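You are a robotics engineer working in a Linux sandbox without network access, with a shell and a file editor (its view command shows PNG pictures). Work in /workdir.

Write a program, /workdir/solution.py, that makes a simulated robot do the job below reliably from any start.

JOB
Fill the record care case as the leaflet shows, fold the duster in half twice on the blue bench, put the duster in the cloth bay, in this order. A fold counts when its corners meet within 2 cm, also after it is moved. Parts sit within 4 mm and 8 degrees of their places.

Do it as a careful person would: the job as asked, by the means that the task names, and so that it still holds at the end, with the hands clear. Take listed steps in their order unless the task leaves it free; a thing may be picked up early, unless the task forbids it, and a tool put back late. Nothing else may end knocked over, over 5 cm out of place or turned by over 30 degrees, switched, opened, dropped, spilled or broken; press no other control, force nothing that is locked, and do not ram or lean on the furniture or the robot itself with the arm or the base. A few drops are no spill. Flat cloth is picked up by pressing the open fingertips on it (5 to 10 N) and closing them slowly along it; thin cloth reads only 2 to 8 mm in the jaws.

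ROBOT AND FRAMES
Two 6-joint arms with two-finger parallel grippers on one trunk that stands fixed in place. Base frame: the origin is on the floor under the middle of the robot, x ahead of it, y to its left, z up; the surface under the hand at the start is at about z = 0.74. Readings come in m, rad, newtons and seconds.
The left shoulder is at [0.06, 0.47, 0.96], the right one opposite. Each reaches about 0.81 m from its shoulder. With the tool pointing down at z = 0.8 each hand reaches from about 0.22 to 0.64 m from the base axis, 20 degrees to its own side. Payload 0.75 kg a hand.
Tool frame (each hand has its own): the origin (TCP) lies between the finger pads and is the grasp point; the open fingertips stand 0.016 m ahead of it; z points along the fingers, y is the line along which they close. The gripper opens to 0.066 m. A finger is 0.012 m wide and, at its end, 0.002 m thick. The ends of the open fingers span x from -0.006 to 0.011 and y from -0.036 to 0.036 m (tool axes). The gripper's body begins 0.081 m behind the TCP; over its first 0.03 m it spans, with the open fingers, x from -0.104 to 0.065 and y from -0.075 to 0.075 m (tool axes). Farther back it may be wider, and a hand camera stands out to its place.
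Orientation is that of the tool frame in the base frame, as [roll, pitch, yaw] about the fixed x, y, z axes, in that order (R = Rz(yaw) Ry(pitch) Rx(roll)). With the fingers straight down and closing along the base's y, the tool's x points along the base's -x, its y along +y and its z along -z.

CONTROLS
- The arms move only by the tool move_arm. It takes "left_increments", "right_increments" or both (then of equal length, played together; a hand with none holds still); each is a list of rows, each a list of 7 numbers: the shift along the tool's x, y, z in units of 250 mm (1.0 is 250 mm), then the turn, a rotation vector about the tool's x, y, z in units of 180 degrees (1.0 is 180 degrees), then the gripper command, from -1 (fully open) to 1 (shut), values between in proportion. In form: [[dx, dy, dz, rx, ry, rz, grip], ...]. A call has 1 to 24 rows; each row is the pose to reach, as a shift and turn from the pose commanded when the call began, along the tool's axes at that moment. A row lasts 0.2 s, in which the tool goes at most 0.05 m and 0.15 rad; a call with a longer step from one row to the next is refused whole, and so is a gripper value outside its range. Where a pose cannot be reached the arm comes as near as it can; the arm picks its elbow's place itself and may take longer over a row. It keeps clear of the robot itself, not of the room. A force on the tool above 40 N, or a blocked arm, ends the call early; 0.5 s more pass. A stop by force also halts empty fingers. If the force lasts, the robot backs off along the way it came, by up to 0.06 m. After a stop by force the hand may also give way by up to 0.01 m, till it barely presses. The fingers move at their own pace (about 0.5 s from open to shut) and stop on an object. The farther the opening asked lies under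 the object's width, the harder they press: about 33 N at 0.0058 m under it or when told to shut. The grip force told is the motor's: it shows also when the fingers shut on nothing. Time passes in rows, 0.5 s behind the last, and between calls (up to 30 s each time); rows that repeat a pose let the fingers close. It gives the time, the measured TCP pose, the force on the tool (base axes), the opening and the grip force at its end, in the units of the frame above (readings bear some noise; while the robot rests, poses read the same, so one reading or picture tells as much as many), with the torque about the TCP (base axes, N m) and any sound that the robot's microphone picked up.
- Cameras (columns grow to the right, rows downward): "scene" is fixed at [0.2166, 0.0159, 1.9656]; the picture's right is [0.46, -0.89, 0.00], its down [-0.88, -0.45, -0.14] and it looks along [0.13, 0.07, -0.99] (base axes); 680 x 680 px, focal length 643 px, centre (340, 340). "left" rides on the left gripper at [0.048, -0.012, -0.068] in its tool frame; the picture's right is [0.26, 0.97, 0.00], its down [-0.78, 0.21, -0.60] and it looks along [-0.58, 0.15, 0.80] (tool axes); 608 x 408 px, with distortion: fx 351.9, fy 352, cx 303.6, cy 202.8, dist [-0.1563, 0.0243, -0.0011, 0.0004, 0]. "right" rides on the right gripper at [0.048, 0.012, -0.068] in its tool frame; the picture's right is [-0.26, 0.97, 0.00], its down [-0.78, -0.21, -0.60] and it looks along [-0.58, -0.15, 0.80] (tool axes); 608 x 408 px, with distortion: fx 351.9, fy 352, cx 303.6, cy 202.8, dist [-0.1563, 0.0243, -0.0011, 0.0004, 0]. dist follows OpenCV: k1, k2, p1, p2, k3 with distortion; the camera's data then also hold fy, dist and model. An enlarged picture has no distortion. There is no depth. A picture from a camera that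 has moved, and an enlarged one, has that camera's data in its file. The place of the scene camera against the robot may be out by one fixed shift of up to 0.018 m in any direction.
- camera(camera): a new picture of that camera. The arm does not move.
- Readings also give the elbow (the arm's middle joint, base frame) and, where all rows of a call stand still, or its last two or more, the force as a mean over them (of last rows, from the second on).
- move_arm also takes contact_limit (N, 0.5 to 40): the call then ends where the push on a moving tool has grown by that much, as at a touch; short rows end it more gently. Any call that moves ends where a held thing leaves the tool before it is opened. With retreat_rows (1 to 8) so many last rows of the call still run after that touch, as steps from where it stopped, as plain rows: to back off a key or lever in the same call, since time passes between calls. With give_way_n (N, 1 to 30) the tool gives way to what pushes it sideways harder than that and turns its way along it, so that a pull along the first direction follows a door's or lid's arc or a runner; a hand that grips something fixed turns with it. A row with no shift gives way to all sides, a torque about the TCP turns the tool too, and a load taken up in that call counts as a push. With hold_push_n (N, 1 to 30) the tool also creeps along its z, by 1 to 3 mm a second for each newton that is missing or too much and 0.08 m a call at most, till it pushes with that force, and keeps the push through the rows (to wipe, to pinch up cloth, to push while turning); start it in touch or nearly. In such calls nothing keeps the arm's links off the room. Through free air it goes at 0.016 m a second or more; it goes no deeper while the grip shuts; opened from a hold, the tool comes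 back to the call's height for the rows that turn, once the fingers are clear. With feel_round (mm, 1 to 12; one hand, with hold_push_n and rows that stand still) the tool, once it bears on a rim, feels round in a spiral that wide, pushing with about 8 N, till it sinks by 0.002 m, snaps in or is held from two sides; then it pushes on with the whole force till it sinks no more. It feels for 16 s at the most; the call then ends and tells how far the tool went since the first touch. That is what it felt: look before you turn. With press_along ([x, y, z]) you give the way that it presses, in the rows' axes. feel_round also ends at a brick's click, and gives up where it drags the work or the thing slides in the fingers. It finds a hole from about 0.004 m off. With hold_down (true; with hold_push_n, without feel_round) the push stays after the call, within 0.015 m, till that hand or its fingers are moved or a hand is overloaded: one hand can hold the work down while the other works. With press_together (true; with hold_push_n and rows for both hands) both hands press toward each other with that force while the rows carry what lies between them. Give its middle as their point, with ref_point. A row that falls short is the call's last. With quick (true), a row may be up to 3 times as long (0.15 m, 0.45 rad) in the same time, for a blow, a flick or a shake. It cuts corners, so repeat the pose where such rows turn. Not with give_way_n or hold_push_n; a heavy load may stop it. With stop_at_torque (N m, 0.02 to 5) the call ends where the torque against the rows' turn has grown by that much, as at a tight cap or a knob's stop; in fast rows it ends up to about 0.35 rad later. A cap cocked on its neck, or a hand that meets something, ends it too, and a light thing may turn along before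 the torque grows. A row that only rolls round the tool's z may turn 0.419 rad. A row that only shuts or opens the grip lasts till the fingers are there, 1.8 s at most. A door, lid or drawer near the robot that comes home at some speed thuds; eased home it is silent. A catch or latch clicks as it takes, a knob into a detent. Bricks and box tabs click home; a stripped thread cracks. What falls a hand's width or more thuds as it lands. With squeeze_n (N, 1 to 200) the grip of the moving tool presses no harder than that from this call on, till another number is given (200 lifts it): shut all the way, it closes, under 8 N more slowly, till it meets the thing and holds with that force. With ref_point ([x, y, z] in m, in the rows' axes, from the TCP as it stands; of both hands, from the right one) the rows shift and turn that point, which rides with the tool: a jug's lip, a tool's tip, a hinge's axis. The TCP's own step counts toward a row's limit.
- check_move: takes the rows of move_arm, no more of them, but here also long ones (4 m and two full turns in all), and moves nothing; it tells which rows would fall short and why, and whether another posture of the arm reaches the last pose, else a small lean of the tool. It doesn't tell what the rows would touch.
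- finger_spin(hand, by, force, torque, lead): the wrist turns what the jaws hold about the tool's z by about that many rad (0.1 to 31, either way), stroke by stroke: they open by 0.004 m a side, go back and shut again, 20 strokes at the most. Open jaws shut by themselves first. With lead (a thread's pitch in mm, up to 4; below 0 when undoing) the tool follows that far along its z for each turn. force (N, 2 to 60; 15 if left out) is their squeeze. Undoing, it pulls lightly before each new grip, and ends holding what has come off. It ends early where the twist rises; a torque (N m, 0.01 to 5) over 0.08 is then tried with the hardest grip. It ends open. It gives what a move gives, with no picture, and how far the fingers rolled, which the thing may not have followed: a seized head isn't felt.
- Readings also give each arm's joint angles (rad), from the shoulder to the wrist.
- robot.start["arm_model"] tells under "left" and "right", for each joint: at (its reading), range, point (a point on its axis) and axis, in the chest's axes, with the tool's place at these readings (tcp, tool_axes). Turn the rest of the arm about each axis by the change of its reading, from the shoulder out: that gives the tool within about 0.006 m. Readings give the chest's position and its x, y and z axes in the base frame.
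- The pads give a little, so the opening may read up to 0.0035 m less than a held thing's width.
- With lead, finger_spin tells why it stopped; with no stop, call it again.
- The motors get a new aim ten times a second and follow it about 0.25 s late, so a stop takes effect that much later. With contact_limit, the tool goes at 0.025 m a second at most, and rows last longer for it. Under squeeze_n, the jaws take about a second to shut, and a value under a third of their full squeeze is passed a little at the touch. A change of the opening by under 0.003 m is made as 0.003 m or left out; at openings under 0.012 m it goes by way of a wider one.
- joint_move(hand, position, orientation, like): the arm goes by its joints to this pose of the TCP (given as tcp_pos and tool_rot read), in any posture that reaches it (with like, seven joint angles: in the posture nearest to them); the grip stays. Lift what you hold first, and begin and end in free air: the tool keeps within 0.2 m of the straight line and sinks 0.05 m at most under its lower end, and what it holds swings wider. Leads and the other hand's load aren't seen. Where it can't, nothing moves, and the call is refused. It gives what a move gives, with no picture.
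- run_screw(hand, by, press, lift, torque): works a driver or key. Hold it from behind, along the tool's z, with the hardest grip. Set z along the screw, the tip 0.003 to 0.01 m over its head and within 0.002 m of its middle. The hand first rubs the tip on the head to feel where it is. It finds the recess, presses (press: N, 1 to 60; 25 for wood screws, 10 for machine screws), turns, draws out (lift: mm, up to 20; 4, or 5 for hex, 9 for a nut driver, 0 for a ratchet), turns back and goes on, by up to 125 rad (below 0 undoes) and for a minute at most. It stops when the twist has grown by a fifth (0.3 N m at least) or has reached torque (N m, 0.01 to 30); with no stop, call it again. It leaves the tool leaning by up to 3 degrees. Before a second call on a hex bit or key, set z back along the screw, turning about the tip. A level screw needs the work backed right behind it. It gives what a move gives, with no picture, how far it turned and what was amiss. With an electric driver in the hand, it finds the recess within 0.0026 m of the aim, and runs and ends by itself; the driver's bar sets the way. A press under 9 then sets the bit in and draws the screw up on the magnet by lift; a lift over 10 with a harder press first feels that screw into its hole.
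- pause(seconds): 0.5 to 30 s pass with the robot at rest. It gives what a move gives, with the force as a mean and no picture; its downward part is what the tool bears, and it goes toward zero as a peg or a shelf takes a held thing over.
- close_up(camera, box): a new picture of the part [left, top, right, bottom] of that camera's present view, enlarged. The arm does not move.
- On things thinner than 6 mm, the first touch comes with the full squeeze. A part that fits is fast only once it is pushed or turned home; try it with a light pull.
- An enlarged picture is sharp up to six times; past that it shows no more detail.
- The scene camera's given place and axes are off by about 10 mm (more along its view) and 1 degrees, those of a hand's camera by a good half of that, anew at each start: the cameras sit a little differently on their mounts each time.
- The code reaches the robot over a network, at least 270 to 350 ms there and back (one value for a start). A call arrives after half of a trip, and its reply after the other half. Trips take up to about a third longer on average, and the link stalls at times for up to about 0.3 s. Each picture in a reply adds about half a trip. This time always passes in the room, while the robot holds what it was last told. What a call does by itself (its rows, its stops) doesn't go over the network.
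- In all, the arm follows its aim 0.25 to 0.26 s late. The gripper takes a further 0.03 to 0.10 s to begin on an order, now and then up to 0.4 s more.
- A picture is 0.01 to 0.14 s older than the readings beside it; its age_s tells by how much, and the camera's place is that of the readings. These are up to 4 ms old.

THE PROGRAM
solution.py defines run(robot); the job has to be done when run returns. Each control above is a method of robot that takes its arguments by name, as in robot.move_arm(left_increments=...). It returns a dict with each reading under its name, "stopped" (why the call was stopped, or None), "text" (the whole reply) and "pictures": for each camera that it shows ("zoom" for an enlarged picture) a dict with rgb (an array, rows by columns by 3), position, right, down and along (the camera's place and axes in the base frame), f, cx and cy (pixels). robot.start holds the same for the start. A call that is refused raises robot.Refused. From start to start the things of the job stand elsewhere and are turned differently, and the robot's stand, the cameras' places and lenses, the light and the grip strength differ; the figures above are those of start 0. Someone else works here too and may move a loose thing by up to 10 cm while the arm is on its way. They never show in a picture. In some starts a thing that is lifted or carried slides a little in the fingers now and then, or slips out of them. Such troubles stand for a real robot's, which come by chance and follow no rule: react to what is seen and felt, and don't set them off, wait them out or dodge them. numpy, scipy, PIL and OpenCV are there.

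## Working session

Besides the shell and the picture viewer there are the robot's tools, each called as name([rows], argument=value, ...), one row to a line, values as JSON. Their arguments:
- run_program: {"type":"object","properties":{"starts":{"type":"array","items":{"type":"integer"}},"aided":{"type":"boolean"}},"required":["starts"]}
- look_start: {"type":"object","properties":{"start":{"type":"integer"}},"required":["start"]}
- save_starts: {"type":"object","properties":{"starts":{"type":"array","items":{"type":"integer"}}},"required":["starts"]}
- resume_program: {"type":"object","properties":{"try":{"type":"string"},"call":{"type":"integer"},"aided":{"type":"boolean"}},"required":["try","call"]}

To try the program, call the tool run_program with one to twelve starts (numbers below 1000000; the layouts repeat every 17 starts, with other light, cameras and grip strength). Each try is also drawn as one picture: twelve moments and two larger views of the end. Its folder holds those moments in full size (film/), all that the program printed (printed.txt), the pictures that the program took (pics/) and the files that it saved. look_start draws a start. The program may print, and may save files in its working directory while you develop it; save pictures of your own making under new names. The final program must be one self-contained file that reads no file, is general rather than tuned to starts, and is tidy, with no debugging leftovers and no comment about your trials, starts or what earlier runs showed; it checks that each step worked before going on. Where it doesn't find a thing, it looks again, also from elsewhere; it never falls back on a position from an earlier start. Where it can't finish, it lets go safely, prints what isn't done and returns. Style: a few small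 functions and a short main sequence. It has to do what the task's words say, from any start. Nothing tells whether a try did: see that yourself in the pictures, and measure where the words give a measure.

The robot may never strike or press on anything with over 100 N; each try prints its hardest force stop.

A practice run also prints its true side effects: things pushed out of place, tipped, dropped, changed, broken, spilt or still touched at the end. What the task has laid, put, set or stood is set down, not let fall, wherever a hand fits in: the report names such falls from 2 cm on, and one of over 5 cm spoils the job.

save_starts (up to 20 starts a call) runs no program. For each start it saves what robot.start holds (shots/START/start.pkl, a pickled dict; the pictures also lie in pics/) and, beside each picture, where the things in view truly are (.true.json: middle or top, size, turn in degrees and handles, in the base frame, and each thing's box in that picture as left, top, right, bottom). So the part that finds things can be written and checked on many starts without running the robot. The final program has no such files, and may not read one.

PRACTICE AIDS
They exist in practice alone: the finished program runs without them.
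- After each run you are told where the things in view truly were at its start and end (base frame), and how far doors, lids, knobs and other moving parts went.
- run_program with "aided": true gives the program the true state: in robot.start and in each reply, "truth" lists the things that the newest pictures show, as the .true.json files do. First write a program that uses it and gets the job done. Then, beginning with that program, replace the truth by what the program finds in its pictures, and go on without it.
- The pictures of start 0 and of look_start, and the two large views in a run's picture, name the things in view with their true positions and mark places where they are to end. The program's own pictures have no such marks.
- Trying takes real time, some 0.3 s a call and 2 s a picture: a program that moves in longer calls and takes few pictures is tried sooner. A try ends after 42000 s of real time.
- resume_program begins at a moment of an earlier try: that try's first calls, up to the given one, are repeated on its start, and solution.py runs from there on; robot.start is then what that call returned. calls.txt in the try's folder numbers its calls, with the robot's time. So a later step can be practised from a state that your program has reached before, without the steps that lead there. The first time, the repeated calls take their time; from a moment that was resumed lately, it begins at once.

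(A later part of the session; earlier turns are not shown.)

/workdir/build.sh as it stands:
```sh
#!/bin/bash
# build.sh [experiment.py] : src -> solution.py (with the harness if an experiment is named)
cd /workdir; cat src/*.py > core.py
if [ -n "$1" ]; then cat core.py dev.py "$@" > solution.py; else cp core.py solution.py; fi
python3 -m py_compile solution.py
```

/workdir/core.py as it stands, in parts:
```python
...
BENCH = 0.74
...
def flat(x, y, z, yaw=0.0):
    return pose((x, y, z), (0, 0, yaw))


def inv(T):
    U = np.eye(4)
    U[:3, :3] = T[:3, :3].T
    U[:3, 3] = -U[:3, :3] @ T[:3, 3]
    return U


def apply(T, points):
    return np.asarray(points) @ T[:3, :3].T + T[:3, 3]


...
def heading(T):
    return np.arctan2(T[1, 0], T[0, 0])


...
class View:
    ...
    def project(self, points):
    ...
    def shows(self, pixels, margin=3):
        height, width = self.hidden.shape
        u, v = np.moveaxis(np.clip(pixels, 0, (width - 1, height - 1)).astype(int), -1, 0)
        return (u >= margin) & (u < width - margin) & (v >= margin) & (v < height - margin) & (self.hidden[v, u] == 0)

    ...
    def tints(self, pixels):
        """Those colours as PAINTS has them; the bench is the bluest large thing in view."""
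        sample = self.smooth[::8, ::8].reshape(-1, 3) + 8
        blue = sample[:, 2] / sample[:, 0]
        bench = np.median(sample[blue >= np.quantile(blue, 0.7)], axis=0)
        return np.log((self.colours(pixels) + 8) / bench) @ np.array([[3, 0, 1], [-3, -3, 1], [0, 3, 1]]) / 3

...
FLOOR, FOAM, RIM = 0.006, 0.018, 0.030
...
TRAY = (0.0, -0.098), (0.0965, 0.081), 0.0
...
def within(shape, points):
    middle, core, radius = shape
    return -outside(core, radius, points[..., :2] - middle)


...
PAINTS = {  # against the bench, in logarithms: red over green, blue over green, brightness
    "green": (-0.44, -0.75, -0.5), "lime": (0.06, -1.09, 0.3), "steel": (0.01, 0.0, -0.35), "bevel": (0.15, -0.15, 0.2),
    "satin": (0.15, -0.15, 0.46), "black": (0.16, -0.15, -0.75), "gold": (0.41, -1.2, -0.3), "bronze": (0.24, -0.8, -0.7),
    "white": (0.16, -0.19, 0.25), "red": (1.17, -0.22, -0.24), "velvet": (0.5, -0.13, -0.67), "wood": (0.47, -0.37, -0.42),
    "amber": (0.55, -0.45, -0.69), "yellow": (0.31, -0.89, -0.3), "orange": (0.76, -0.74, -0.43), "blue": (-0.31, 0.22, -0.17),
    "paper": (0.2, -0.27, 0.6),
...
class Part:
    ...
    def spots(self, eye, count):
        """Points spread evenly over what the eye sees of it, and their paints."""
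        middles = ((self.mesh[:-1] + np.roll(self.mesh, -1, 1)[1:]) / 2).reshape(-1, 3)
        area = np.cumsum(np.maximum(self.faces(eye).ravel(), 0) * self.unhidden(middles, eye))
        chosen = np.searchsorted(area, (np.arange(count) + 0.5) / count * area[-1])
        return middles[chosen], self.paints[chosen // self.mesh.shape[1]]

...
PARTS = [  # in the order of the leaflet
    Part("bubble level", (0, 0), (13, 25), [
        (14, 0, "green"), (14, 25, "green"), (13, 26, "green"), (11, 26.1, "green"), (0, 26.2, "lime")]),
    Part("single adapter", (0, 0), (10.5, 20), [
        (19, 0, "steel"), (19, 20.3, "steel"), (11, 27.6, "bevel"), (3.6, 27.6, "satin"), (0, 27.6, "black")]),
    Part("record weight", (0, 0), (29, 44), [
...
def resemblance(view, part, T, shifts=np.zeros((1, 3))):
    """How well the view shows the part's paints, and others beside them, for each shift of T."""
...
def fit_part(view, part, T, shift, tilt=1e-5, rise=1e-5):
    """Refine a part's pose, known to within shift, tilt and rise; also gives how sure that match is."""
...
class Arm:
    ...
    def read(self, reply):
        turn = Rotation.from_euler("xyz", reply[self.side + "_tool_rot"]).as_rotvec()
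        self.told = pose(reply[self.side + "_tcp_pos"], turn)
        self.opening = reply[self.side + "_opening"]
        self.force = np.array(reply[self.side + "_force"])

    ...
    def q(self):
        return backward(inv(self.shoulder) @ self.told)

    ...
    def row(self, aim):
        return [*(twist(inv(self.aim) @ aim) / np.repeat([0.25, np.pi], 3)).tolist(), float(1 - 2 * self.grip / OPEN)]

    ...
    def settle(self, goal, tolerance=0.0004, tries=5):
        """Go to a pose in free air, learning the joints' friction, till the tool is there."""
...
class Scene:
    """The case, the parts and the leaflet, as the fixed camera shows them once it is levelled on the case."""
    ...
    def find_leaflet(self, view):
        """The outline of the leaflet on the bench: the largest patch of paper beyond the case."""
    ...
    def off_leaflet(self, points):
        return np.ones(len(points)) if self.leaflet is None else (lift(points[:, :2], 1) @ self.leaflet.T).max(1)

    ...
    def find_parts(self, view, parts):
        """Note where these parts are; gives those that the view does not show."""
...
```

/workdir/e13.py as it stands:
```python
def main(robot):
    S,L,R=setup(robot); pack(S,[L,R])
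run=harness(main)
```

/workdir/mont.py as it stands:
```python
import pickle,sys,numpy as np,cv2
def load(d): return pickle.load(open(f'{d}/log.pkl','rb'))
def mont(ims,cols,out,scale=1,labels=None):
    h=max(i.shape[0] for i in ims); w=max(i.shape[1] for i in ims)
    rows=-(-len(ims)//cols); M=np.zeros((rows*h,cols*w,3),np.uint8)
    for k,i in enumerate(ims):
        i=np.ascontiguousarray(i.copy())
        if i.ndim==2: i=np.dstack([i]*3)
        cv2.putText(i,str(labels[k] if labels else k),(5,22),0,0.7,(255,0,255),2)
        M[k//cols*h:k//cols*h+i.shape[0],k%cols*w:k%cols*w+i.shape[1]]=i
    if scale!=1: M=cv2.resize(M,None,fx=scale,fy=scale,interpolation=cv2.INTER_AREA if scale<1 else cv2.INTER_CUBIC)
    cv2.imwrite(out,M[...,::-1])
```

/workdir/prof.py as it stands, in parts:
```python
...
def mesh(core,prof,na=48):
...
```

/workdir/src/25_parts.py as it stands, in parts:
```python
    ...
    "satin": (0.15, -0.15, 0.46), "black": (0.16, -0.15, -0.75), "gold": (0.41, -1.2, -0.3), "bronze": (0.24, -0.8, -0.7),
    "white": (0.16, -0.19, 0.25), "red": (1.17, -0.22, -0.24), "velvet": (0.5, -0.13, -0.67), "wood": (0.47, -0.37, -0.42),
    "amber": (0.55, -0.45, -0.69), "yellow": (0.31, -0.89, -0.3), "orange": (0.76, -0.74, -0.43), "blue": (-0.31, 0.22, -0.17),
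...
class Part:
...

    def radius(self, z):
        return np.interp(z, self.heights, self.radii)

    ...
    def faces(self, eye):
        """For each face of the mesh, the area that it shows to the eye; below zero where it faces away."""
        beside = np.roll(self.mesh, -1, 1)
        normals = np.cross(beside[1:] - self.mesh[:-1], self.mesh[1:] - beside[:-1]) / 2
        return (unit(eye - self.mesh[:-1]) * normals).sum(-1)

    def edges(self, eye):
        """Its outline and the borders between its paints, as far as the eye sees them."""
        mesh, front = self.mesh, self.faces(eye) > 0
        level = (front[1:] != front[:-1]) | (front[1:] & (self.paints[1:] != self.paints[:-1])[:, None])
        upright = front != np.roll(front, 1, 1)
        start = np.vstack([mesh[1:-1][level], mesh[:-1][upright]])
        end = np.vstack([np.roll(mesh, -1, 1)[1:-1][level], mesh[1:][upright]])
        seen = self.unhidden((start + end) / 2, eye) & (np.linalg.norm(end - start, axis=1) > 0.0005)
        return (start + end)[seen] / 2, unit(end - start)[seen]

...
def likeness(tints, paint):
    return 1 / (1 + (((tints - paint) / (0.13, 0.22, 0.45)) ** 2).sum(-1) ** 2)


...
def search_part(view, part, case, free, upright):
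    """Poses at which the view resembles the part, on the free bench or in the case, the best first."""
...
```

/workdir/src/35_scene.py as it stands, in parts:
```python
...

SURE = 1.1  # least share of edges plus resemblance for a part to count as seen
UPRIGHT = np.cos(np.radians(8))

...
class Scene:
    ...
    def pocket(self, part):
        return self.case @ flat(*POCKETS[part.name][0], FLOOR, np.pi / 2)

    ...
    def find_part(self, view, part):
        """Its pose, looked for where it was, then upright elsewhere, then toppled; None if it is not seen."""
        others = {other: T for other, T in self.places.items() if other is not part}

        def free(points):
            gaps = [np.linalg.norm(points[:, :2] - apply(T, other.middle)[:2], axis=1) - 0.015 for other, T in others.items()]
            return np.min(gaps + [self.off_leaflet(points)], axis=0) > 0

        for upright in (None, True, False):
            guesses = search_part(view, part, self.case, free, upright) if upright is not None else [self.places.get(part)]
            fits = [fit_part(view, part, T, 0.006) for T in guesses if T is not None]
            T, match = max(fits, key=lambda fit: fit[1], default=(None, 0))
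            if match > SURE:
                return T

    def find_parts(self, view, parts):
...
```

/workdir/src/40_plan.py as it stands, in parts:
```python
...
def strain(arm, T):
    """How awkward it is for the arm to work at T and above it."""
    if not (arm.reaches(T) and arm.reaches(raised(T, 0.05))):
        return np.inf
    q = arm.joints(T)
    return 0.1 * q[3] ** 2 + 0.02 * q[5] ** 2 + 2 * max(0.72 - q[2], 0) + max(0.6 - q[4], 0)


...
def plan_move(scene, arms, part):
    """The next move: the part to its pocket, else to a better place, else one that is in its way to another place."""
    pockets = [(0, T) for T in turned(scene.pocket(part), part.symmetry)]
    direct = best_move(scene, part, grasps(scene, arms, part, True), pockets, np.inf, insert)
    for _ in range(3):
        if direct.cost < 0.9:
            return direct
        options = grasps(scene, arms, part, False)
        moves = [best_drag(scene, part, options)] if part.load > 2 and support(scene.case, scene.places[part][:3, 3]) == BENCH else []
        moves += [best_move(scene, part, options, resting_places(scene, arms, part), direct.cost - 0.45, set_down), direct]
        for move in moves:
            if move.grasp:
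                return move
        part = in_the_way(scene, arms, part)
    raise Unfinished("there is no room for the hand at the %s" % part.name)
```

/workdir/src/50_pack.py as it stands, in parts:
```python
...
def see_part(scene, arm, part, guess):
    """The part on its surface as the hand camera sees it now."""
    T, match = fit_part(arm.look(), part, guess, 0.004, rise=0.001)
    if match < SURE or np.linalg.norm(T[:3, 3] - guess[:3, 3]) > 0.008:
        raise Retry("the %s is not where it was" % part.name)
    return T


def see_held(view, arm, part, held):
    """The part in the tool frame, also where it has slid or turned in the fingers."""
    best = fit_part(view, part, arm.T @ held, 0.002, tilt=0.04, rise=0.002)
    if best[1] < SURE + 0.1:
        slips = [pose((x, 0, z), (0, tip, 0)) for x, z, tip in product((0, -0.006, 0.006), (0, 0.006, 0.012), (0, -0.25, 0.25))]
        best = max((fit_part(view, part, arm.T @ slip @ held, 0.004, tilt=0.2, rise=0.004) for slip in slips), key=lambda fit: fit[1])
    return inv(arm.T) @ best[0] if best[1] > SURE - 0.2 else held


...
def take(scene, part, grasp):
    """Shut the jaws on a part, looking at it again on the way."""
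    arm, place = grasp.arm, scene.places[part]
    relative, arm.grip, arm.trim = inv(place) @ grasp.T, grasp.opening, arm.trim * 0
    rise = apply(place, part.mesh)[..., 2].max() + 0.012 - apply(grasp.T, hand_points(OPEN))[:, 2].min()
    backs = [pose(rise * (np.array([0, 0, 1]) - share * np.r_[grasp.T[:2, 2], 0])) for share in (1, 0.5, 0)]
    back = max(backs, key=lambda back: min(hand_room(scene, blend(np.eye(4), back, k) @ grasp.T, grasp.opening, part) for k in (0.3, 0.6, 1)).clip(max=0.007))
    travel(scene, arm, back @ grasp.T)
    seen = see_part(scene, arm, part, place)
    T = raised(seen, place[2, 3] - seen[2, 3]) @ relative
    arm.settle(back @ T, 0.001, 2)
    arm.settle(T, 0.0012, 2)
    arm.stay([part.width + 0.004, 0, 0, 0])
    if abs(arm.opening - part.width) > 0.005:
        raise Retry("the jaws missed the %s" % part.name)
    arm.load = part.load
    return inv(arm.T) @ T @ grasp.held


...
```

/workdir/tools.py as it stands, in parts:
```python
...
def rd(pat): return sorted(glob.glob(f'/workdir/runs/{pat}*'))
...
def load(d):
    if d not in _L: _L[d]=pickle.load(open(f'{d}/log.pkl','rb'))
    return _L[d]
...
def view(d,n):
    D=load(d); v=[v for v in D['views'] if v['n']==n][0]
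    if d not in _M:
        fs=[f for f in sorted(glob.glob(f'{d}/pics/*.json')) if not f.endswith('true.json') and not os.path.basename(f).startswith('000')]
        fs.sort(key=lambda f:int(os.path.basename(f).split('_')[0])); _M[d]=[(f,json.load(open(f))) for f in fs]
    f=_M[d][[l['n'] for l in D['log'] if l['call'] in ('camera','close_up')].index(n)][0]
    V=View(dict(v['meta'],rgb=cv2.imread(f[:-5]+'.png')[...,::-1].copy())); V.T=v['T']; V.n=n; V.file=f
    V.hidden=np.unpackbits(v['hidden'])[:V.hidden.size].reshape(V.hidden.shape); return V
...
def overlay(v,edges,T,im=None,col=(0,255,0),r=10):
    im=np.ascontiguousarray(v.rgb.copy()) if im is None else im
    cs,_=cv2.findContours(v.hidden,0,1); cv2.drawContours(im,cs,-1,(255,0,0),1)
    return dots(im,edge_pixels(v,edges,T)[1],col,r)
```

```bash
cd /workdir && cut -c1-170 runs/030_start9/notes.txt | sed -n '4,200p' | grep -v "^  " | head -110; echo; grep -n -A14 "PLAN ssp" runs/030_start25/notes.txt | head -34 | cut -c1-200
```

```text
[5 4] SURVEY [] case [ 385.5 -129.5] 0.5
[5 4] PLAN bl insert right cost 0.18 tilt 0.0 at [ 536.3 -251.3] to [ 386.9 -287.4  746. ] q [ 24.  26. 114.   1.  41. -65.]
[7 15] RETRY bl Retry('the bubble level is not where it was') open 0.0458 take
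[9 19]   jaws 34.0 33.9
[10 21]   move [0.9 0.3 3.2] z 100.3 F [8.5 3.8 0.4]
[13 28] SURVEY [] case [ 385.5 -129.5] 0.5
[13 28] PLAN bl insert right cost 0.16 tilt 0.0 at [ 567.7 -330.6] to [ 386.9 -287.4  746. ] q [ 24.  26. 114.   1.  41. -65.]
[15 34]  see_part [0.7 0.2 0.6] m 1.59
[16 37]   move [-1.7 -1.1  0.6] z 54.8 F [-0.4 -0.5 -1.6]
[17 38]   move [-1.3 -0.7 -1. ] z 53.2 F [-5.2 -1.  -0.6]
[18 40]   move [ 1.   0.3 -1.1] z 27.9 F [12.5  3.4 -1.5]
[19 42]   move [ 1.2 -0.1  2.7] z 31.7 F [-1.8 -0.8 -1.6]
[20 44]   jaws 0 26.6
[22 49]  held [0.5 0.8 3.1] tilt 0.2 m 1.51 open 0.0266
[22 49]  case [0.  0.1 0.2] tilt 0.1 share 0.91
[23 51]   move [-0.4  0.   0.1] z 55.1 F [-5.3 -2.2 -2.7]
[24 53]   move [-0.  -0.1  0.2] z 55.3 F [-5.2 -3.4 -3.4]
[25 53]  held [-0. -0. -0.] tilt 0.1 m 1.40 open 0.0266
[25 53]  case [0.  0.3 0.1] tilt 0.1 share 0.89
[26 55]   move [2.3 0.9 0.6] z 52.8 F [-1.  -1.2 -2.4]
[27 57]   move [-0.7  0.5  0.3] z 52.5 F [-2.  -1.6 -2. ]
[28 59]   move [0.5 0.7 0.4] z 52.6 F [-5.5 -2.7 -2.2]
[29 60]   move [2.2 1.3 0.6] z 52.8 F [ 1.3 -0.7 -1.4]
[30 62]   move [ 0.5 -0.2 -0.2] z 52.0 F [-0.3  0.5 -3.2]
[31 64]   move [0.7 0.1 1. ] z 45.2 F [-5.7 -2.8 -2.4]
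[32 67]   move [1.2 0.3 0.9] z 37.6 F [-2.7 -1.  -1.1]
[34 70]   jaws 34.0 33.6
[35 72]   move [2.4 0.5 1.5] z 74.4 F [ 6.5  2.  -0.5]
[37 78] SURVEY [('bl', [-0.4, -0.9])] case [ 385.6 -129.4] 0.5
[37 78] PLAN sa insert right cost 0.20 tilt 3.4 at [528.4 -98.7] to [ 386.6 -238.4  746. ] q [ 29.  28. 110.   6.  41. -64.]
[40 86]  see_part [-0.2  0.1  1.3] m 1.58
[41 88]   move [1.6 0.6 1.5] z 57.8 F [ 2.5  2.2 -2.3]
[42 90]   move [0.1 0.6 2. ] z 58.3 F [-11.3  -7.8  -2.3]
[43 92]   move [0.6 1.4 4.2] z 31.3 F [ 5.4  4.1 -0.5]
[44 94]   move [0.3 0.3 1.6] z 28.7 F [-7.6 -5.1 -0.2]
[45 96]   jaws 0 36.7
[47 102]  held [0.  0.3 1.4] tilt 0.6 m 0.99 open 0.0367
[47 102]  case [0.2 0.5 0.3] tilt 0.1 share 0.82
[48 104]   move [ 0.8 -0.1 -0.8] z 50.9 F [ 2.4  0.9 -1. ]
[49 106]   move [ 0.8 -0.3 -0.6] z 51.1 F [-0.6 -0.2 -2.2]
[50 108]   move [ 0.4  0.8 -0.4] z 51.3 F [ 1.2 -0.1 -0.8]
[51 109]   move [ 0.   0.5 -0.2] z 51.5 F [ 0.9  0.6 -1.2]
[52 111]   move [0.4 0.7 1.3] z 52.9 F [ 3.   2.6 -0.6]
[53 111]  held [-0.1 -0.1  0.1] tilt 0.1 m 1.09 open 0.0367
[53 111]  case [0.1 0.  0.1] tilt 0.1 share 0.86
[54 114]   move [-1.2 -1.  -0.5] z 48.3 F [-3.1 -1.6 -2.8]
[55 115]   move [-0.9 -0.  -0. ] z 48.7 F [-2.1 -1.4 -1.9]
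[56 117]   move [-0.2  0.1  0.4] z 49.1 F [-0.4 -0.8 -0.4]
[57 119]   move [3.  1.4 5.6] z 46.4 F [-7.4 -2.5  4.4]
[58 122]   move [ 0.4 -0.4 -0.8] z 50.6 F [ 4.3  1.6 -1.6]
[59 122]  held [ 0.1  0.2 -0.1] tilt 1.2 m 1.06 open 0.0367
[59 122]  case [-0.3  0.2 -0. ] tilt 0.1 share 0.81
[60 124]   move [ 0.  -1.1 -0.1] z 48.7 F [-2.8 -2.7 -2.5]
[61 126]   move [0.8 1.2 0.2] z 49.0 F [-1.8  0.9 -1.9]
[62 128]   move [ 0.6 -0.9  0.2] z 49.0 F [-3.8 -1.9 -2.8]
[63 129]   move [ 0.2 -0.5  0. ] z 48.8 F [ 0.9 -1.2 -2.3]
[64 131]   move [0.  0.4 0.2] z 49.0 F [ 0.1 -0.6 -2.1]
[65 133]   move [0.8 0.2 0.2] z 41.0 F [-1.5 -0.5 -2.4]
[66 136]   move [1.  0.6 0.7] z 36.2 F [-3.4 -1.2  0.3]
[68 140]   jaws 44.0 43.7
[69 142]   move [-0.7 -0.6 -1.6] z 70.1 F [-4.2 -2.5 -3.6]
[72 149] SURVEY [('bl', [-0.4, -0.9]), ('sa', [0.5, -1.1])] case [ 385.6 -129.4] 0.5
[72 149] PLAN rw drag right cost -0.11 tilt 48.1 at [627.9 -30.2] to [ 525.1 -109.8  740. ] q [ 41.  42.  96. -96.  21. 117.]
[75 161]  see_part [0.2 0.1 0.6] m 1.12
[76 163]   move [-0.4 -1.   0.7] z 75.5 F [ 2.   2.4 -0.8]
[77 165]   move [ 1.4 -0.5  0. ] z 74.9 F [ 2.5  1.5 -2.2]
[78 167]   move [-0.2  1.   0.3] z 48.1 F [ 1.7  1.1 -1.6]
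[79 169]   jaws 0 26.2
[81 178]   move [-0.3  2.   0. ] z 50.2 F [0.9 1.3 0.1]
[83 182]   jaws 34.0 34.3
[84 184]   move [0.7 0.5 1.7] z 87.4 F [3.5 4.2 0.2]
[87 192] SURVEY [('bl', [-0.4, -0.9]), ('sa', [0.5, -1.1])] case [ 385.6 -129.4] 0.5
[87 192] PLAN rw drag right cost -0.02 tilt 3.4 at [ 524.2 -106.7] to [ 523.9 -156.7  740. ] q [31. 52. 60. -1. 66. 32.]
[90 202] RETRY rw Retry('the record weight is not where it was') open 0.0462 take
[92 206]   jaws 34.0 34.3
[93 208]   move [ 0.1 -0.2  2.1] z 119.1 F [10.7  7.1  1.4]
[97 216] SURVEY [('bl', [-0.4, -0.9]), ('sa', [0.5, -1.1])] case [ 385.6 -129.4] 0.5
[97 216] PLAN rw drag right cost -0.02 tilt 3.4 at [ 524.2 -106.6] to [ 523.9 -156.6  740. ] q [31. 52. 60. -1. 66. 32.]
[100 226]  see_part [ 0.8  0.1 -1.1] m 1.11
[101 228]   move [0.7 0.2 1.9] z 74.7 F [ 0.8 -0.1 -1.2]
[102 230]   move [0.3 0.  0.8] z 73.6 F [ 1.8  1.6 -1.2]
[103 232]   move [-0.7 -1.9 -0.5] z 45.2 F [ 6.2  2.5 -1.8]
[104 234]   move [-2.  -0.6 -4.5] z 41.1 F [15.4 10.3 -1.8]
[105 236]   jaws 0 23.8
[106 240]   move [-1.6  1.4 -0.2] z 41.9 F [ 2.9  2.3 -0.3]
[108 244]   jaws 34.0 33.9
[109 246]   move [-0.2  0.2  3.3] z 80.3 F [-10.2  -6.   -0.7]
[112 253] SURVEY [('bl', [-0.4, -0.9]), ('sa', [0.5, -1.1])] case [ 385.6 -129.4] 0.5
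[112 253] PLAN rw insert right cost 0.88 tilt 6.9 at [ 520.9 -155.4] to [ 386.1 -178.4  746. ] q [ 36.  28. 105.   5.  41. -26.]
[115 261]  see_part [ 1.1  0.2 -0.2] m 1.21
[116 263]   move [-0.9 -0.4  0.5] z 73.6 F [-1.5  1.  -1.3]
[117 266]   move [1.  0.1 0.2] z 46.2 F [ 3.3  2.1 -2. ]
[118 268]   jaws 0 24.8
[121 277]  held [ 0.3 -0.2  0.7] tilt 0.7 m 0.97 open 0.0248
[121 277]  case [0.1 0.5 0.7] tilt 0.2 share 0.87
[122 280]   move [ 0.3 -1.5 -0.5] z 70.0 F [-2.5 -3.5 -5.6]
[123 282]   move [-0.3  1.1 -0.8] z 69.7 F [ 2.9  1.6 -4.6]
[124 284]   move [ 0.5  0.3 -0.1] z 70.4 F [-0.4 -0.4 -7. ]
[125 286]   move [0.7 0.1 1.3] z 71.8 F [ 3.6  1.7 -4.9]
[126 287]   move [ 0.5 -0.1  1.2] z 71.8 F [ 1.6 -0.6 -4.6]
[127 287]  held [0. 0. 0.] tilt 0.3 m 0.88 open 0.0248
[127 287]  case [ 0.4 -0.1 -0.1] tilt 0.2 share 0.84
[128 290]   move [-1.  -0.1 -1.7] z 65.8 F [-1.7 -0.2 -6. ]
[129 292]   move [1.8 0.7 0.9] z 68.3 F [ 1.3  0.6 -6.1]
[130 293]   move [-0.1  0.1  1.6] z 69.0 F [-3.  -3.9 -6.2]
[131 295]   move [0.6 0.2 0.3] z 67.7 F [ 0.7 -0.2 -5.3]
[132 296]   move [-0.3  0.1 -0.2] z 67.2 F [-2.5 -1.7 -6.8]
[133 299]   move [-0.1  0.9  0.6] z 60.1 F [ 0.8  0.1 -5.6]
[134 302]   move [-0.2  0.3  0.3] z 52.2 F [-3.7 -3.4 -6.9]
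[136 305]   jaws 34.0 33.9

82:[114 249] PLAN ssp insert right cost 0.65 tilt 0.0 at [ 631.1 -300.7] to [ 344.5 -293.3  746. ] q [ 29.  19. 127.   2.  35. -60.]
83-[117 257] RETRY ssp Retry('the spare stylus pod is not where it was') open 0.053 take
84-[119 260]   jaws 35.4 35.0
85-[120 263]   move [-0.5 -0.3 -1.6] z 98.8 F [ 4.1  1.  -1.1]
86-[124 271] SURVEY [('bl', [0.2, -0.7]), ('sa', [-0.6, -0.5]), ('rw', [-0.8, -0.3])] case [ 407.4 -138. ] 1.1
87:[124 271] PLAN ssp insert right cost 0.65 tilt 0.0 at [ 631.1 -300.7] to [ 344.5 -293.3  746. ] q [ 29.  19. 127.   2.  35. -60.]
88-[127 279] RETRY ssp Retry('the spare stylus pod is not where it was') open 0.053 take
89-[129 283]   jaws 35.4 35.0
90-[130 286]   move [0.5 0.3 1.5] z 104.7 F [ 5.2  0.7 -0.7]
91-[134 294] SURVEY [('bl', [0.2, -0.7]), ('sa', [-0.6, -0.5]), ('rw', [-0.7, -0.3])] case [ 407.4 -138. ] 1.1
92:[134 294] PLAN ssp insert right cost 0.65 tilt 0.0 at [ 631.1 -300.7] to [ 344.5 -293.3  746. ] q [ 29.  19. 127.   2.  35. -60.]
93-[137 302] RETRY ssp Retry('the spare stylus pod is not where it was') open 0.053 take
94-[139 306]   jaws 35.4 35.0
95-[140 308]   move [ 0.1 -0.1 -0.3] z 103.2 F [20.9  5.4  1.4]
96-[144 316] SURVEY [('bl', [0.2, -0.7]), ('sa', [-0.6, -0.5]), ('rw', [-0.8, -0.3])] case [ 407.4 -138. ] 1.1
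97:[144 316] PLAN ssp insert right cost 0.65 tilt 0.0 at [ 631.1 -300.7] to [ 344.5 -293.3  746. ] q [ 29.  19. 127.   2.  35. -60.]
98-[147 324] RETRY ssp Retry('the spare stylus pod is not where it was') open 0.053 take
99-[149 328]   jaws 35.4 35.0
100-[150 331]   move [0.3 0.  0.6] z 103.9 F [14.7  2.5  1.1]
101-[154 339] SURVEY [('bl', [0.2, -0.7]), ('sa', [-0.6, -0.5]), ('rw', [-0.6, -0.2])] case [ 407.4 -138. ] 1.1
102:[154 339] PLAN ssp insert right cost 0.65 tilt 0.0 at [ 631.1 -300.7] to [ 344.5 -293.3  746. ] q [ 29.  19. 127.   2.  35. -60.]
103-[157 347] RETRY ssp Retry('the spare stylus pod is not where it was') open 0.053 take
104-[159 350]   jaws 35.4 35.0
105-[160 353]   move [0.4 0.  1.2] z 106.7 F [ 0.8  0.4 -1.5]
106-[164 361] SURVEY [('bl', [0.2, -0.7]), ('sa', [-0.6, -0.5]), ('rw', [-0.8, -0.2])] case [ 407.4 -138. ] 1.1
107:[164 361] PLAN ssp insert right cost 0.65 tilt 0.0 at [ 631.  -300.7] to [ 344.5 -293.3  746. ] q [ 29.  19. 127.   2.  35. -60.]
108-[167 369] RETRY ssp Retry('the spare stylus pod is not where it was') open 0.053 take
109-[169 373]   jaws 35.4 35.0
110-[170 375]   move [-0.3 -0.1  0.8] z 108.9 F [-0.5 -0.5 -1.4]
111-[174 384] SURVEY [('bl', [0.2, -0.7]), ('sa', [-0.6, -0.5]), ('rw', [-0.8, -0.2])] case [ 407.4 -138. ] 1.1
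112:[174 384] PLAN ssp insert right cost 0.65 tilt 0.0 at [ 631.1 -300.7] to [ 344.5 -293.3  746. ] q [ 29.  19. 127.   2.  35. -60.]
113-[177 392] RETRY ssp Retry('the spare stylus pod is not where it was') open 0.053 take
114-[179 395]   jaws 35.4 35.0
115-[180 398]   move [-0.  -0.1 -0.8] z 102.5 F [ 6.9  2.  -1.2]
```

```bash
cd /workdir && cat > t14.py <<'E'
from tools import *
P={''.join(w[0] for w in p.name.split()):p for p in PARTS}
ims=[];lab=[]
for pat,n,name,xy,yaw in (('030_start25',117,'ssp',(.6311,-.3007),-108+1.1),('030_start9',90,'rw',(.5242,-.1067),0),('030_start9',75,'rw',(.6279,-.0302),0),('030_start9',140,'rw',(.3861,-.1784),0)):
    d=rd(pat)[0]; V=view(d,n); p=P[name]; T=flat(*xy,BENCH+(FLOOR if n==140 else 0),np.radians(yaw))
    T,m=fit_part(V,p,T,0.004,rise=0.001); r=resemblance(V,p,T)[0]; print(pat,n,m-r,r)
    eye=apply(inv(T),V.T[:3,3]); s,pa=p.spots(eye,80); px=V.project(apply(T,s)); ti=V.tints(px[None])[0]; ok=V.shows(px)
    for k in set(pa): print('  ',k,PAINTS[k],np.percentile(ti[(pa==k)&ok],[15,50,85],axis=0).T.round(2).tolist() if ((pa==k)&ok).any() else '')
    im=overlay(V,p.edges,T)
    if n==140: u,v=V.project(T[:3,3]).astype(int); im=cv2.resize(im[v-68:v+68,u-101:u+102],(608,408))
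    ims.append(im[::-1,::-1]); lab.append(n)
mont(ims,2,'v/a.png',labels=lab)
E
python3 t14.py
```

```text
030_start25 117 0.6190476190476191 0.1941007601879556
   white (0.16, -0.19, 0.25) [[0.13, 0.14, 0.17], [-0.15, -0.15, -0.12], [-0.18, -0.14, -0.05]]
   red (1.17, -0.22, -0.24) [[0.89, 0.95, 1.04], [-0.19, -0.18, -0.17], [-0.4, -0.32, -0.28]]
030_start9 90 0.515625 0.5995147768256202
   gold (0.41, -1.2, -0.3) [[0.37, 0.42, 0.43], [-1.31, -1.23, -1.09], [-0.5, -0.31, 0.19]]
   bronze (0.24, -0.8, -0.7) [[0.13, 0.28, 0.43], [-1.14, -0.48, -0.22], [-0.73, -0.6, -0.58]]
030_start9 75 0.7983870967741936 0.34091001368607887
   gold (0.41, -1.2, -0.3) [[0.38, 0.43, 0.49], [-1.4, -1.18, -0.71], [-0.8, -0.4, -0.04]]
   bronze (0.24, -0.8, -0.7) [[0.26, 0.3, 0.35], [-1.25, -1.1, -0.78], [-0.98, -0.91, -0.82]]
030_start9 140 0.553956834532374 0.4726081763607206
   gold (0.41, -1.2, -0.3) [[0.22, 0.41, 0.44], [-1.23, -1.15, -0.66], [-0.56, -0.32, 0.51]]
   bronze (0.24, -0.8, -0.7) [[0.27, 0.4, 0.55], [-0.97, -0.7, -0.48], [-1.25, -0.95, -0.09]]
```

View /workdir/v/a.png

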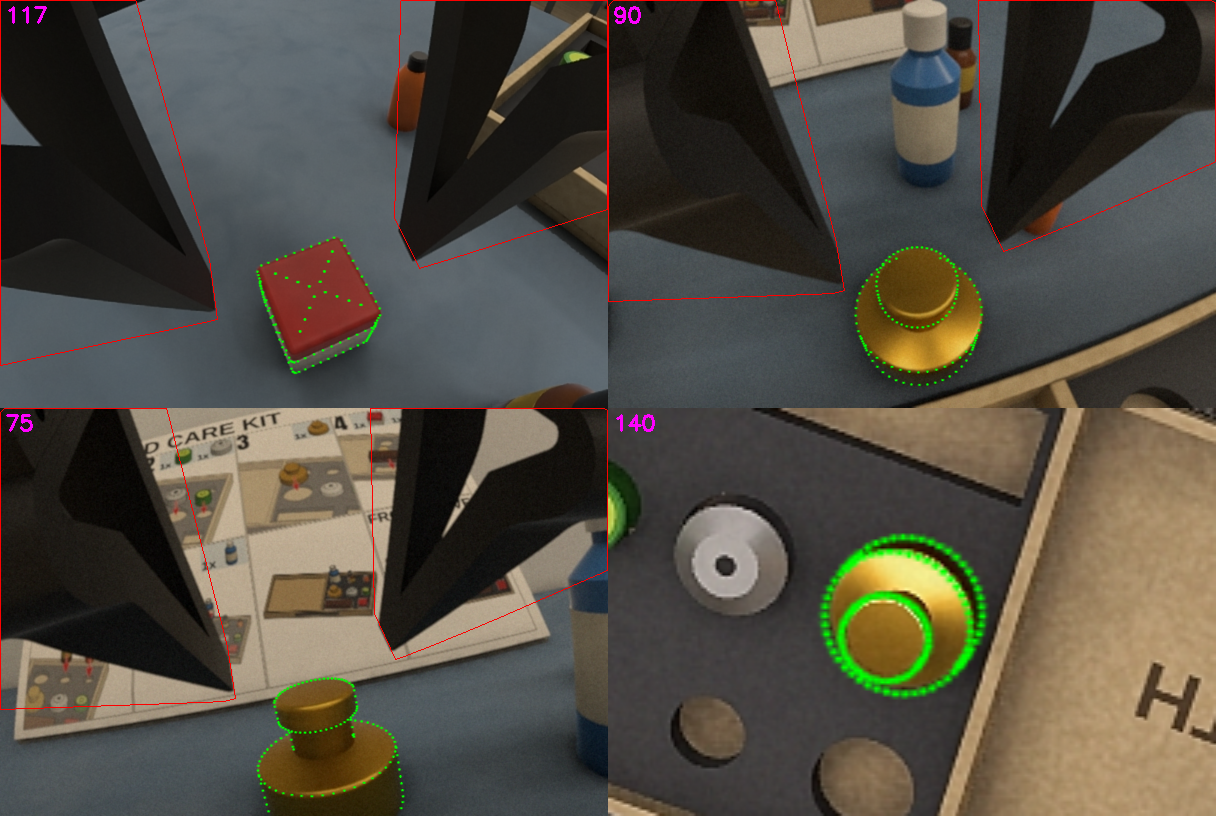

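```bash
cd /workdir && cat t9.py && python3 - <<'E'
def sub(f,a,b,cnt=1):
    s=open(f).read(); assert a in s,(f,a); open(f,'w').write(s.replace(a,b,cnt))
f='src/25_parts.py'
sub(f,"self.faces(eye) > 0\n","self.faces(eye) > -1e-10\n")
sub(f,'''    def radius(self, z):''','''    def sunk(self):
        """What shows of it in its pocket."""
        shown, first = copy(self), np.argmax(self.mesh[:, 0, 2] >= FOAM - FLOOR)
        shown.mesh, shown.paints = self.mesh[first:], self.paints[first:]
        return shown

    def radius(self, z):''')
sub(f,"    return 1 / (1 + (((tints - paint) / (0.13, 0.22, 0.45)) ** 2).sum(-1) ** 2)","    spread = (0.1, 0.18, 0.45) + np.abs(paint) * (0.14, 0.14, 0)\n    return 1 / (1 + (((tints - paint) / spread) ** 2).sum(-1) ** 2)")
sub(f,'''"red": (1.17, -0.22, -0.24)''','''"red": (1.08, -0.2, -0.26)''')
f='src/35_scene.py'
sub(f,'''SURE = 1.1  # least share of edges plus resemblance for a part to count as seen
''','''SURE, LIKELY = 1.1, 0.85  # least match for a part to count as seen: anywhere, and where it is expected
''')
sub(f,'''        for upright in (None, True, False):
            guesses = search_part(view, part, self.case, free, upright) if upright is not None else [self.places.get(part)]
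            fits = [fit_part(view, part, T, 0.006) for T in guesses if T is not None]
            T, match = max(fits, key=lambda fit: fit[1], default=(None, 0))
            if match > SURE:
                return T
''','''        def fit(T):
            sunk = T[2, 2] > UPRIGHT and within(TRAY, apply(inv(self.case), T[:3, 3])) > 0 and T[2, 3] < BENCH + FOAM - 0.003
            return fit_part(view, part.sunk() if sunk else part, T, 0.003 if sunk else 0.006)

        fits = [fit(self.places[part])] if part in self.places else []
        for upright in (True, False):
            if not any(match > SURE for _, match in fits):
                fits += map(fit, search_part(view, part, self.case, free, upright))
        T, match = max(fits, key=lambda pair: pair[1], default=(None, 0))
        expected = part in self.places and np.linalg.norm((T - self.places[part])[:3, 3]) < 0.008
        return T if match > (LIKELY if expected else SURE) else None
''')
f='src/50_pack.py'
sub(f,"if match < SURE or","if match < LIKELY or")
sub(f,"if best[1] < SURE + 0.1:","if best[1] < SURE:")
sub(f,"best[1] > SURE - 0.2","best[1] > LIKELY - 0.1")
sub(f,"arm.settle(T, 0.0012, 2)","arm.settle(T, 0.0012, 4)")
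f='src/40_plan.py'
sub(f,"2 * max(0.72 - q[2], 0)","max(0.95 - q[2], 0) + max(0.7 - q[2], 0)")
sub(f,"direct.cost < 0.9:","direct.cost < 1.0:")
sub(f,"direct.cost - 0.45","direct.cost - 0.5")
E
./build.sh; python3 t14.py | grep 030; timeout 500 python3 t9.py 2>&1 | tail -40 | cut -c1-250
```

```text
from tools import *
import time
def leaflet(V,case):
    cell=0.004; xs,ys=case[0,3]+np.arange(-0.25,0.6,cell),case[1,3]+np.arange(-0.6,0.6,cell); g=lift(grid(xs,ys),BENCH)
    px=V.project(g).reshape(len(xs),len(ys),2); t=V.tints(px)
    paper=(t[...,2]>0.25)&(np.abs(t[...,0]-0.2)<0.1)&(np.abs(t[...,1]+0.25)<0.15)&V.shows(px)&(apply(inv(case),g)[:,0]>0.15).reshape(len(xs),-1)
    m=cv2.morphologyEx(paper.astype(np.uint8),cv2.MORPH_CLOSE,np.ones((3,3))); cv2.drawContours(m,cv2.findContours(m,cv2.RETR_EXTERNAL,cv2.CHAIN_APPROX_SIMPLE)[0],-1,1,-1)
    m=cv2.morphologyEx(m,cv2.MORPH_OPEN,cv2.getStructuringElement(cv2.MORPH_ELLIPSE,(11,11)))
    im=V.colours(px).astype(np.uint8); im[paper]=(255,255,255); cv2.drawContours(im,cv2.findContours(m,0,1)[0],-1,(255,0,0),1); return im[::-1,::-1]
ims=[]
for d in rd('018_'):
    D=load(d); A=view(d,D['views'][0]['n']); A.T=D['keep']['whole']; row=[]; t=time.time(); case=D['keep']['case']; ims.append(leaflet(A,case))
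    for p in PARTS:
        T0,n=D['keep']['parts'][p.name]; o=[]
        for free in (lambda x:np.ones(len(x)),lambda x:np.linalg.norm(x[:,:2]-T0[:2,3],axis=1)>0.05):
            s,T=search_part(A,p,case,free)
            if T is None: o.append((0,0,0,0)); continue
            T,sh=fit_part(A,p,T,0.006); o.append((resemblance(A,p,T)[0],sh,np.linalg.norm((T-T0)[:2,3])*1000,(np.degrees(heading(T)-heading(T0))+180/p.symmetry)%(360/p.symmetry)-180/p.symmetry))
        row.append('%.2f,%.2f(%.0f,%.0f)/%.2f,%.2f'%(*o[0],*o[1][:2]))
    print(d[-2:],*row)
mont(ims,4,'v/a.png',scale=1.4)
030_start25 117 0.8404255319148938 0.729920917712012
030_start9 90 0.5156250000000001 0.6387614127848077
030_start9 75 0.7983870967741935 0.43875114100771745
030_start9 140 0.5539568345323742 0.5061579258073667
Traceback (most recent call last):
  File "/workdir/t9.py", line 16, in <module>
    s,T=search_part(A,p,case,free)
        ~~~~~~~~~~~^^^^^^^^^^^^^^^
TypeError: search_part() missing 1 required positional argument: 'upright'
```

```bash
cd /workdir && cat > t9.py <<'E'
from tools import *
import time,sys
for d in rd('018_')[int(sys.argv[1])::2]:
    D=load(d); A=view(d,D['views'][0]['n']); A.T=D['keep']['whole']; row=[]; t=time.time(); case=D['keep']['case']
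    S=Scene.__new__(Scene); S.case=case; S.places={}; S.find_leaflet(A)
    miss=S.find_parts(A,PARTS); t=time.time()-t
    for p in PARTS:
        T0,n=D['keep']['parts'][p.name]
        if p in miss: row.append('MISS'); continue
        T=S.places[p]; m=fit_part(A,p,T,0.003)[1]
        free=lambda x:(np.linalg.norm(x[:,:2]-T0[:2,3],axis=1)>0.05)*(S.off_leaflet(x)>0)
        f=max([fit_part(A,p,U,0.006)[1] for up in (1,0) for U in search_part(A,p,case,free,up)],default=0)
        row.append('%.2f(%.0f,%.0f)/%.2f'%(m,np.linalg.norm((T-T0)[:2,3])*1000,(np.degrees(heading(T)-heading(T0))+180/p.symmetry)%(360/p.symmetry)-180/p.symmetry if not p.round else 0,f))
    print(d[-2:],'%.0fs'%t,*row,flush=True)
E
(timeout 550 python3 t9.py 0 > o1.txt 2>&1 & timeout 550 python3 t9.py 1 > o2.txt 2>&1; wait; cat o1.txt o2.txt | sort -n); ./build.sh tr.py e13.py
```

```text
                                                             ~~~~~~~~~~~^^^^^^^^^^^^^^^^^^
                                                             ~~~~~~~~~~~^^^^^^^^^^^^^^^^^^
                          keepdims=keepdims, initial=initial, where=where)
                          keepdims=keepdims, initial=initial, where=where)
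             ~~~~~~~~~~~^^^^^^^^^^^^^^^^^^^^^^^
             ~~~~~~~~~~~^^^^^^^^^^^^^^^^^^^^^^^
           ~~~~~~~~~~~~^^^^^^^^^^^^^^^^^^^^^^^^^^^^^^^^^^^^^
           ~~~~~~~~~~~~^^^^^^^^^^^^^^^^^^^^^^^^^^^^^^^^^^^^^
    beside = np.max([likeness(tints[:, 80:], PAINTS[paint]) for paint in set(paints) - {"steel", "black"}], axis=0)
    beside = np.max([likeness(tints[:, 80:], PAINTS[paint]) for paint in set(paints) - {"steel", "black"}], axis=0)
    f=max([fit_part(A,p,U,0.006)[1] for up in (1,0) for U in search_part(A,p,case,free,up)],default=0)
    f=max([fit_part(A,p,U,0.006)[1] for up in (1,0) for U in search_part(A,p,case,free,up)],default=0)
    return _wrapreduction(a, np.maximum, 'max', axis, None, out,
    return _wrapreduction(a, np.maximum, 'max', axis, None, out,
    return ufunc.reduce(obj, axis, dtype, out, **passkwargs)
    return ufunc.reduce(obj, axis, dtype, out, **passkwargs)
    scores = resemblance(view, part, T, shifts) * free(point + shifts)
    scores = resemblance(view, part, T, shifts) * free(point + shifts)
  File "/workdir/core.py", line 411, in resemblance
  File "/workdir/core.py", line 411, in resemblance
  File "/workdir/core.py", line 444, in search_part
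  File "/workdir/core.py", line 444, in search_part
  File "/workdir/t9.py", line 12, in <module>
  File "/workdir/t9.py", line 12, in <module>
Traceback (most recent call last):
Traceback (most recent call last):
ValueError: zero-size array to reduction operation maximum which has no identity
ValueError: zero-size array to reduction operation maximum which has no identity
```

run_program(starts=[9,25,2,7])

```text
start 9: the program ran to its end; ended at 712 s after 321 calls; force stops 0; side effects: none; picture: runs/031_start9/film.png
truly, at the start (base frame, m): wash bottle middle [0.633, -0.164, 0.788], turned -69.0 degrees; stylus fluid bottle middle [0.695, -0.207, 0.771], turned -76.0 degrees; stylus brush middle [0.576, -0.209, 0.761], turned -60.0 degrees; record weight middle [0.642, -0.058, 0.762], turned -104.0 degrees; single adapter middle [0.543, -0.126, 0.754], turned -114.0 degrees; bubble level middle [0.549, -0.278, 0.753], turned -62.0 degrees; record brush middle [0.564, 0.064, 0.755], turned -78.0 degrees; spare stylus pod middle [0.644, -0.343, 0.756], turned -113.0 degrees; duster middle [0.47, 0.271, 0.742], its own corners [[0.301, 0.39, 0.741], [0.341, 0.115, 0.741], [0.637, 0.146, 0.741], [0.594, 0.438, 0.741]], 98% lying open; blue bench top [0.625, 0.1, 0.74], turned -90.0 degrees; cloth bay top [0.4, -0.071, 0.746], turned -90.0 degrees
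truly, at the end (base frame, m): wash bottle middle [0.468, -0.201, 0.794], turned -24.0 degrees; stylus fluid bottle middle [0.47, -0.256, 0.777], turned -44.0 degrees; stylus brush middle [0.47, -0.308, 0.767], turned 1.0 degrees; record weight middle [0.402, -0.204, 0.768], turned -58.0 degrees; single adapter middle [0.404, -0.263, 0.76], turned -53.0 degrees; bubble level middle [0.403, -0.313, 0.759], turned 27.0 degrees; record brush middle [0.338, -0.224, 0.767], turned -89.0 degrees; spare stylus pod middle [0.338, -0.309, 0.762], turned -179.0 degrees; duster middle [0.47, 0.271, 0.742], its own corners [[0.301, 0.39, 0.741], [0.341, 0.115, 0.741], [0.637, 0.146, 0.741], [0.594, 0.438, 0.741]], 98% lying open; blue bench top [0.625, 0.1, 0.74], turned -90.0 degrees; cloth bay top [0.402, -0.071, 0.746], turned -90.0 degrees

start 25: the program ran to its end; ended at 2009 s after 835 calls; force stops 0; side effects: none; picture: runs/031_start25/film.png
truly, at the start (base frame, m): wash bottle middle [0.616, -0.142, 0.788], turned -70.0 degrees; stylus fluid bottle middle [0.6, -0.244, 0.771], turned -57.0 degrees; stylus brush middle [0.507, -0.371, 0.761], turned -93.0 degrees; record weight middle [0.55, -0.088, 0.762], turned -85.0 degrees; single adapter middle [0.551, -0.167, 0.754], turned -82.0 degrees; bubble level middle [0.548, -0.248, 0.753], turned -85.0 degrees; record brush middle [0.567, 0.009, 0.755], turned -91.0 degrees; spare stylus pod middle [0.62, -0.322, 0.756], turned -108.0 degrees; duster middle [0.47, 0.271, 0.742], its own corners [[0.301, 0.39, 0.741], [0.341, 0.115, 0.741], [0.637, 0.146, 0.741], [0.594, 0.438, 0.741]], 98% lying open; blue bench top [0.625, 0.1, 0.74], turned -90.0 degrees; cloth bay top [0.4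, -0.071, 0.746], turned -90.0 degrees; record care case middle [0.4, -0.155, 0.755], turned -90.0 degrees
truly, at the end (base frame, m): wash bottle middle [0.616, -0.142, 0.788], turned -70.0 degrees; stylus fluid bottle middle [0.6, -0.244, 0.771], turned -57.0 degrees; stylus brush middle [0.507, -0.371, 0.761], turned -93.0 degrees; record weight middle [0.4, -0.204, 0.768], turned -39.0 degrees; single adapter middle [0.401, -0.265, 0.76], turned -21.0 degrees; bubble level middle [0.401, -0.313, 0.759], turned 5.0 degrees; record brush middle [0.4, -0.073, 0.761], turned -20.0 degrees; spare stylus pod middle [0.334, -0.309, 0.762], turned 89.0 degrees; duster middle [0.47, 0.271, 0.742], its own corners [[0.301, 0.39, 0.741], [0.341, 0.115, 0.741], [0.637, 0.146, 0.741], [0.594, 0.438, 0.741]], 98% lying open; blue bench top [0.625, 0.1, 0.74], turned -90.0 degrees; cloth bay top [0.4, -0.071, 0.746], turned -90.0 degrees
Traceback (most recent call last):
  File "solution.py", line 1197, in run
    try: main(spy)
         ~~~~^^^^^
  File "solution.py", line 1267, in main
    S,L,R=setup(robot); pack(S,[L,R])
                        ~~~~^^^^^^^^^
  File "solution.py", line 1168, in pack
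    raise Unfinished("the %s is not in its pocket" % waiting[0].name)
<run_path>.Unfinished: the record brush is not in its pocket

start 2: the program ran to its end; ended at 857 s after 399 calls; force stops 0; side effects: none; picture: runs/031_start2/film.png
truly, at the start (base frame, m): wash bottle middle [0.595, -0.103, 0.788], turned -98.0 degrees; stylus fluid bottle middle [0.651, -0.128, 0.771], turned -69.0 degrees; stylus brush middle [0.581, -0.349, 0.761], turned -61.0 degrees; record weight middle [0.64, -0.028, 0.762], turned -97.0 degrees; single adapter middle [0.561, -0.18, 0.754], turned -74.0 degrees; bubble level middle [0.638, -0.187, 0.753], turned -108.0 degrees; record brush middle [0.568, 0.007, 0.755], turned -88.0 degrees; spare stylus pod middle [0.586, -0.261, 0.756], turned -70.0 degrees; duster middle [0.47, 0.271, 0.742], its own corners [[0.301, 0.39, 0.741], [0.341, 0.115, 0.741], [0.637, 0.146, 0.741], [0.594, 0.438, 0.741]], 98% lying open; blue bench top [0.625, 0.1, 0.74], turned -90.0 degrees; cloth bay top [0.4, -0.071, 0.746], turned -90.0 degrees; record care case middle [0.4, -0.155, 0.755], turned -90.0 degrees
truly, at the end (base frame, m): wash bottle middle [0.467, -0.2, 0.794], turned -98.0 degrees; stylus fluid bottle middle [0.467, -0.256, 0.777], turned -128.0 degrees; stylus brush middle [0.467, -0.309, 0.767], turned -16.0 degrees; record weight middle [0.401, -0.203, 0.768], turned -95.0 degrees; single adapter middle [0.401, -0.264, 0.76], turned -13.0 degrees; bubble level middle [0.4, -0.312, 0.759], turned 161.0 degrees; record brush middle [0.335, -0.224, 0.761], turned -90.0 degrees; spare stylus pod middle [0.334, -0.309, 0.762], turned -1.0 degrees; duster middle [0.47, 0.271, 0.742], its own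 corners [[0.301, 0.39, 0.741], [0.341, 0.115, 0.741], [0.637, 0.146, 0.741], [0.594, 0.438, 0.741]], 98% lying open; blue bench top [0.625, 0.1, 0.74], turned -90.0 degrees; cloth bay top [0.4, -0.071, 0.746], turned -90.0 degrees

start 7: the program ran to its end; ended at 1993 s after 860 calls; force stops 0; side effects: none; picture: runs/031_start7/film.png
truly, at the start (base frame, m): wash bottle middle [0.683, -0.301, 0.788], turned -70.0 degrees; stylus fluid bottle middle [0.623, -0.301, 0.771], turned -59.0 degrees; stylus brush middle [0.65, -0.492, 0.761], turned -99.0 degrees; record weight middle [0.635, -0.212, 0.762], turned -78.0 degrees; single adapter middle [0.541, -0.311, 0.754], turned -95.0 degrees; bubble level middle [0.613, -0.451, 0.753], turned -89.0 degrees; record brush middle [0.543, -0.22, 0.755], turned -88.0 degrees; spare stylus pod middle [0.684, -0.413, 0.756], turned -61.0 degrees; duster middle [0.47, 0.071, 0.742], its own corners [[0.301, 0.19, 0.741], [0.341, -0.085, 0.741], [0.637, -0.054, 0.741], [0.594, 0.238, 0.741]], 98% lying open; blue bench top [0.625, -0.1, 0.74], turned -90.0 degrees; cloth bay top [0.4, -0.271, 0.746], turned -90.0 degrees; record care case middle [0.4, -0.355, 0.755], turned -90.0 degrees
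truly, at the end (base frame, m): wash bottle middle [0.683, -0.301, 0.788], turned -70.0 degrees; stylus fluid bottle middle [0.623, -0.301, 0.771], turned -59.0 degrees; stylus brush middle [0.65, -0.492, 0.761], turned -99.0 degrees; record weight middle [0.401, -0.405, 0.768], turned -63.0 degrees; single adapter middle [0.4, -0.464, 0.76], turned -155.0 degrees; bubble level middle [0.401, -0.513, 0.759], turned -149.0 degrees; record brush middle [0.586, -0.34, 0.755], turned 144.0 degrees; spare stylus pod middle [0.335, -0.51, 0.762], turned 0.0 degrees; duster middle [0.47, 0.071, 0.742], its own corners [[0.301, 0.19, 0.741], [0.341, -0.085, 0.741], [0.637, -0.054, 0.741], [0.594, 0.238, 0.741]], 98% lying open; blue bench top [0.625, -0.1, 0.74], turned -90.0 degrees; cloth bay top [0.4, -0.271, 0.746], turned -90.0 degrees
Traceback (most recent call last):
  File "solution.py", line 1197, in run
    try: main(spy)
         ~~~~^^^^^
  File "solution.py", line 1267, in main
    S,L,R=setup(robot); pack(S,[L,R])
                        ~~~~^^^^^^^^^
  File "solution.py", line 1168, in pack
    raise Unfinished("the %s is not in its pocket" % waiting[0].name)
<run_path>.Unfinished: the record brush is not in its pocket
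```

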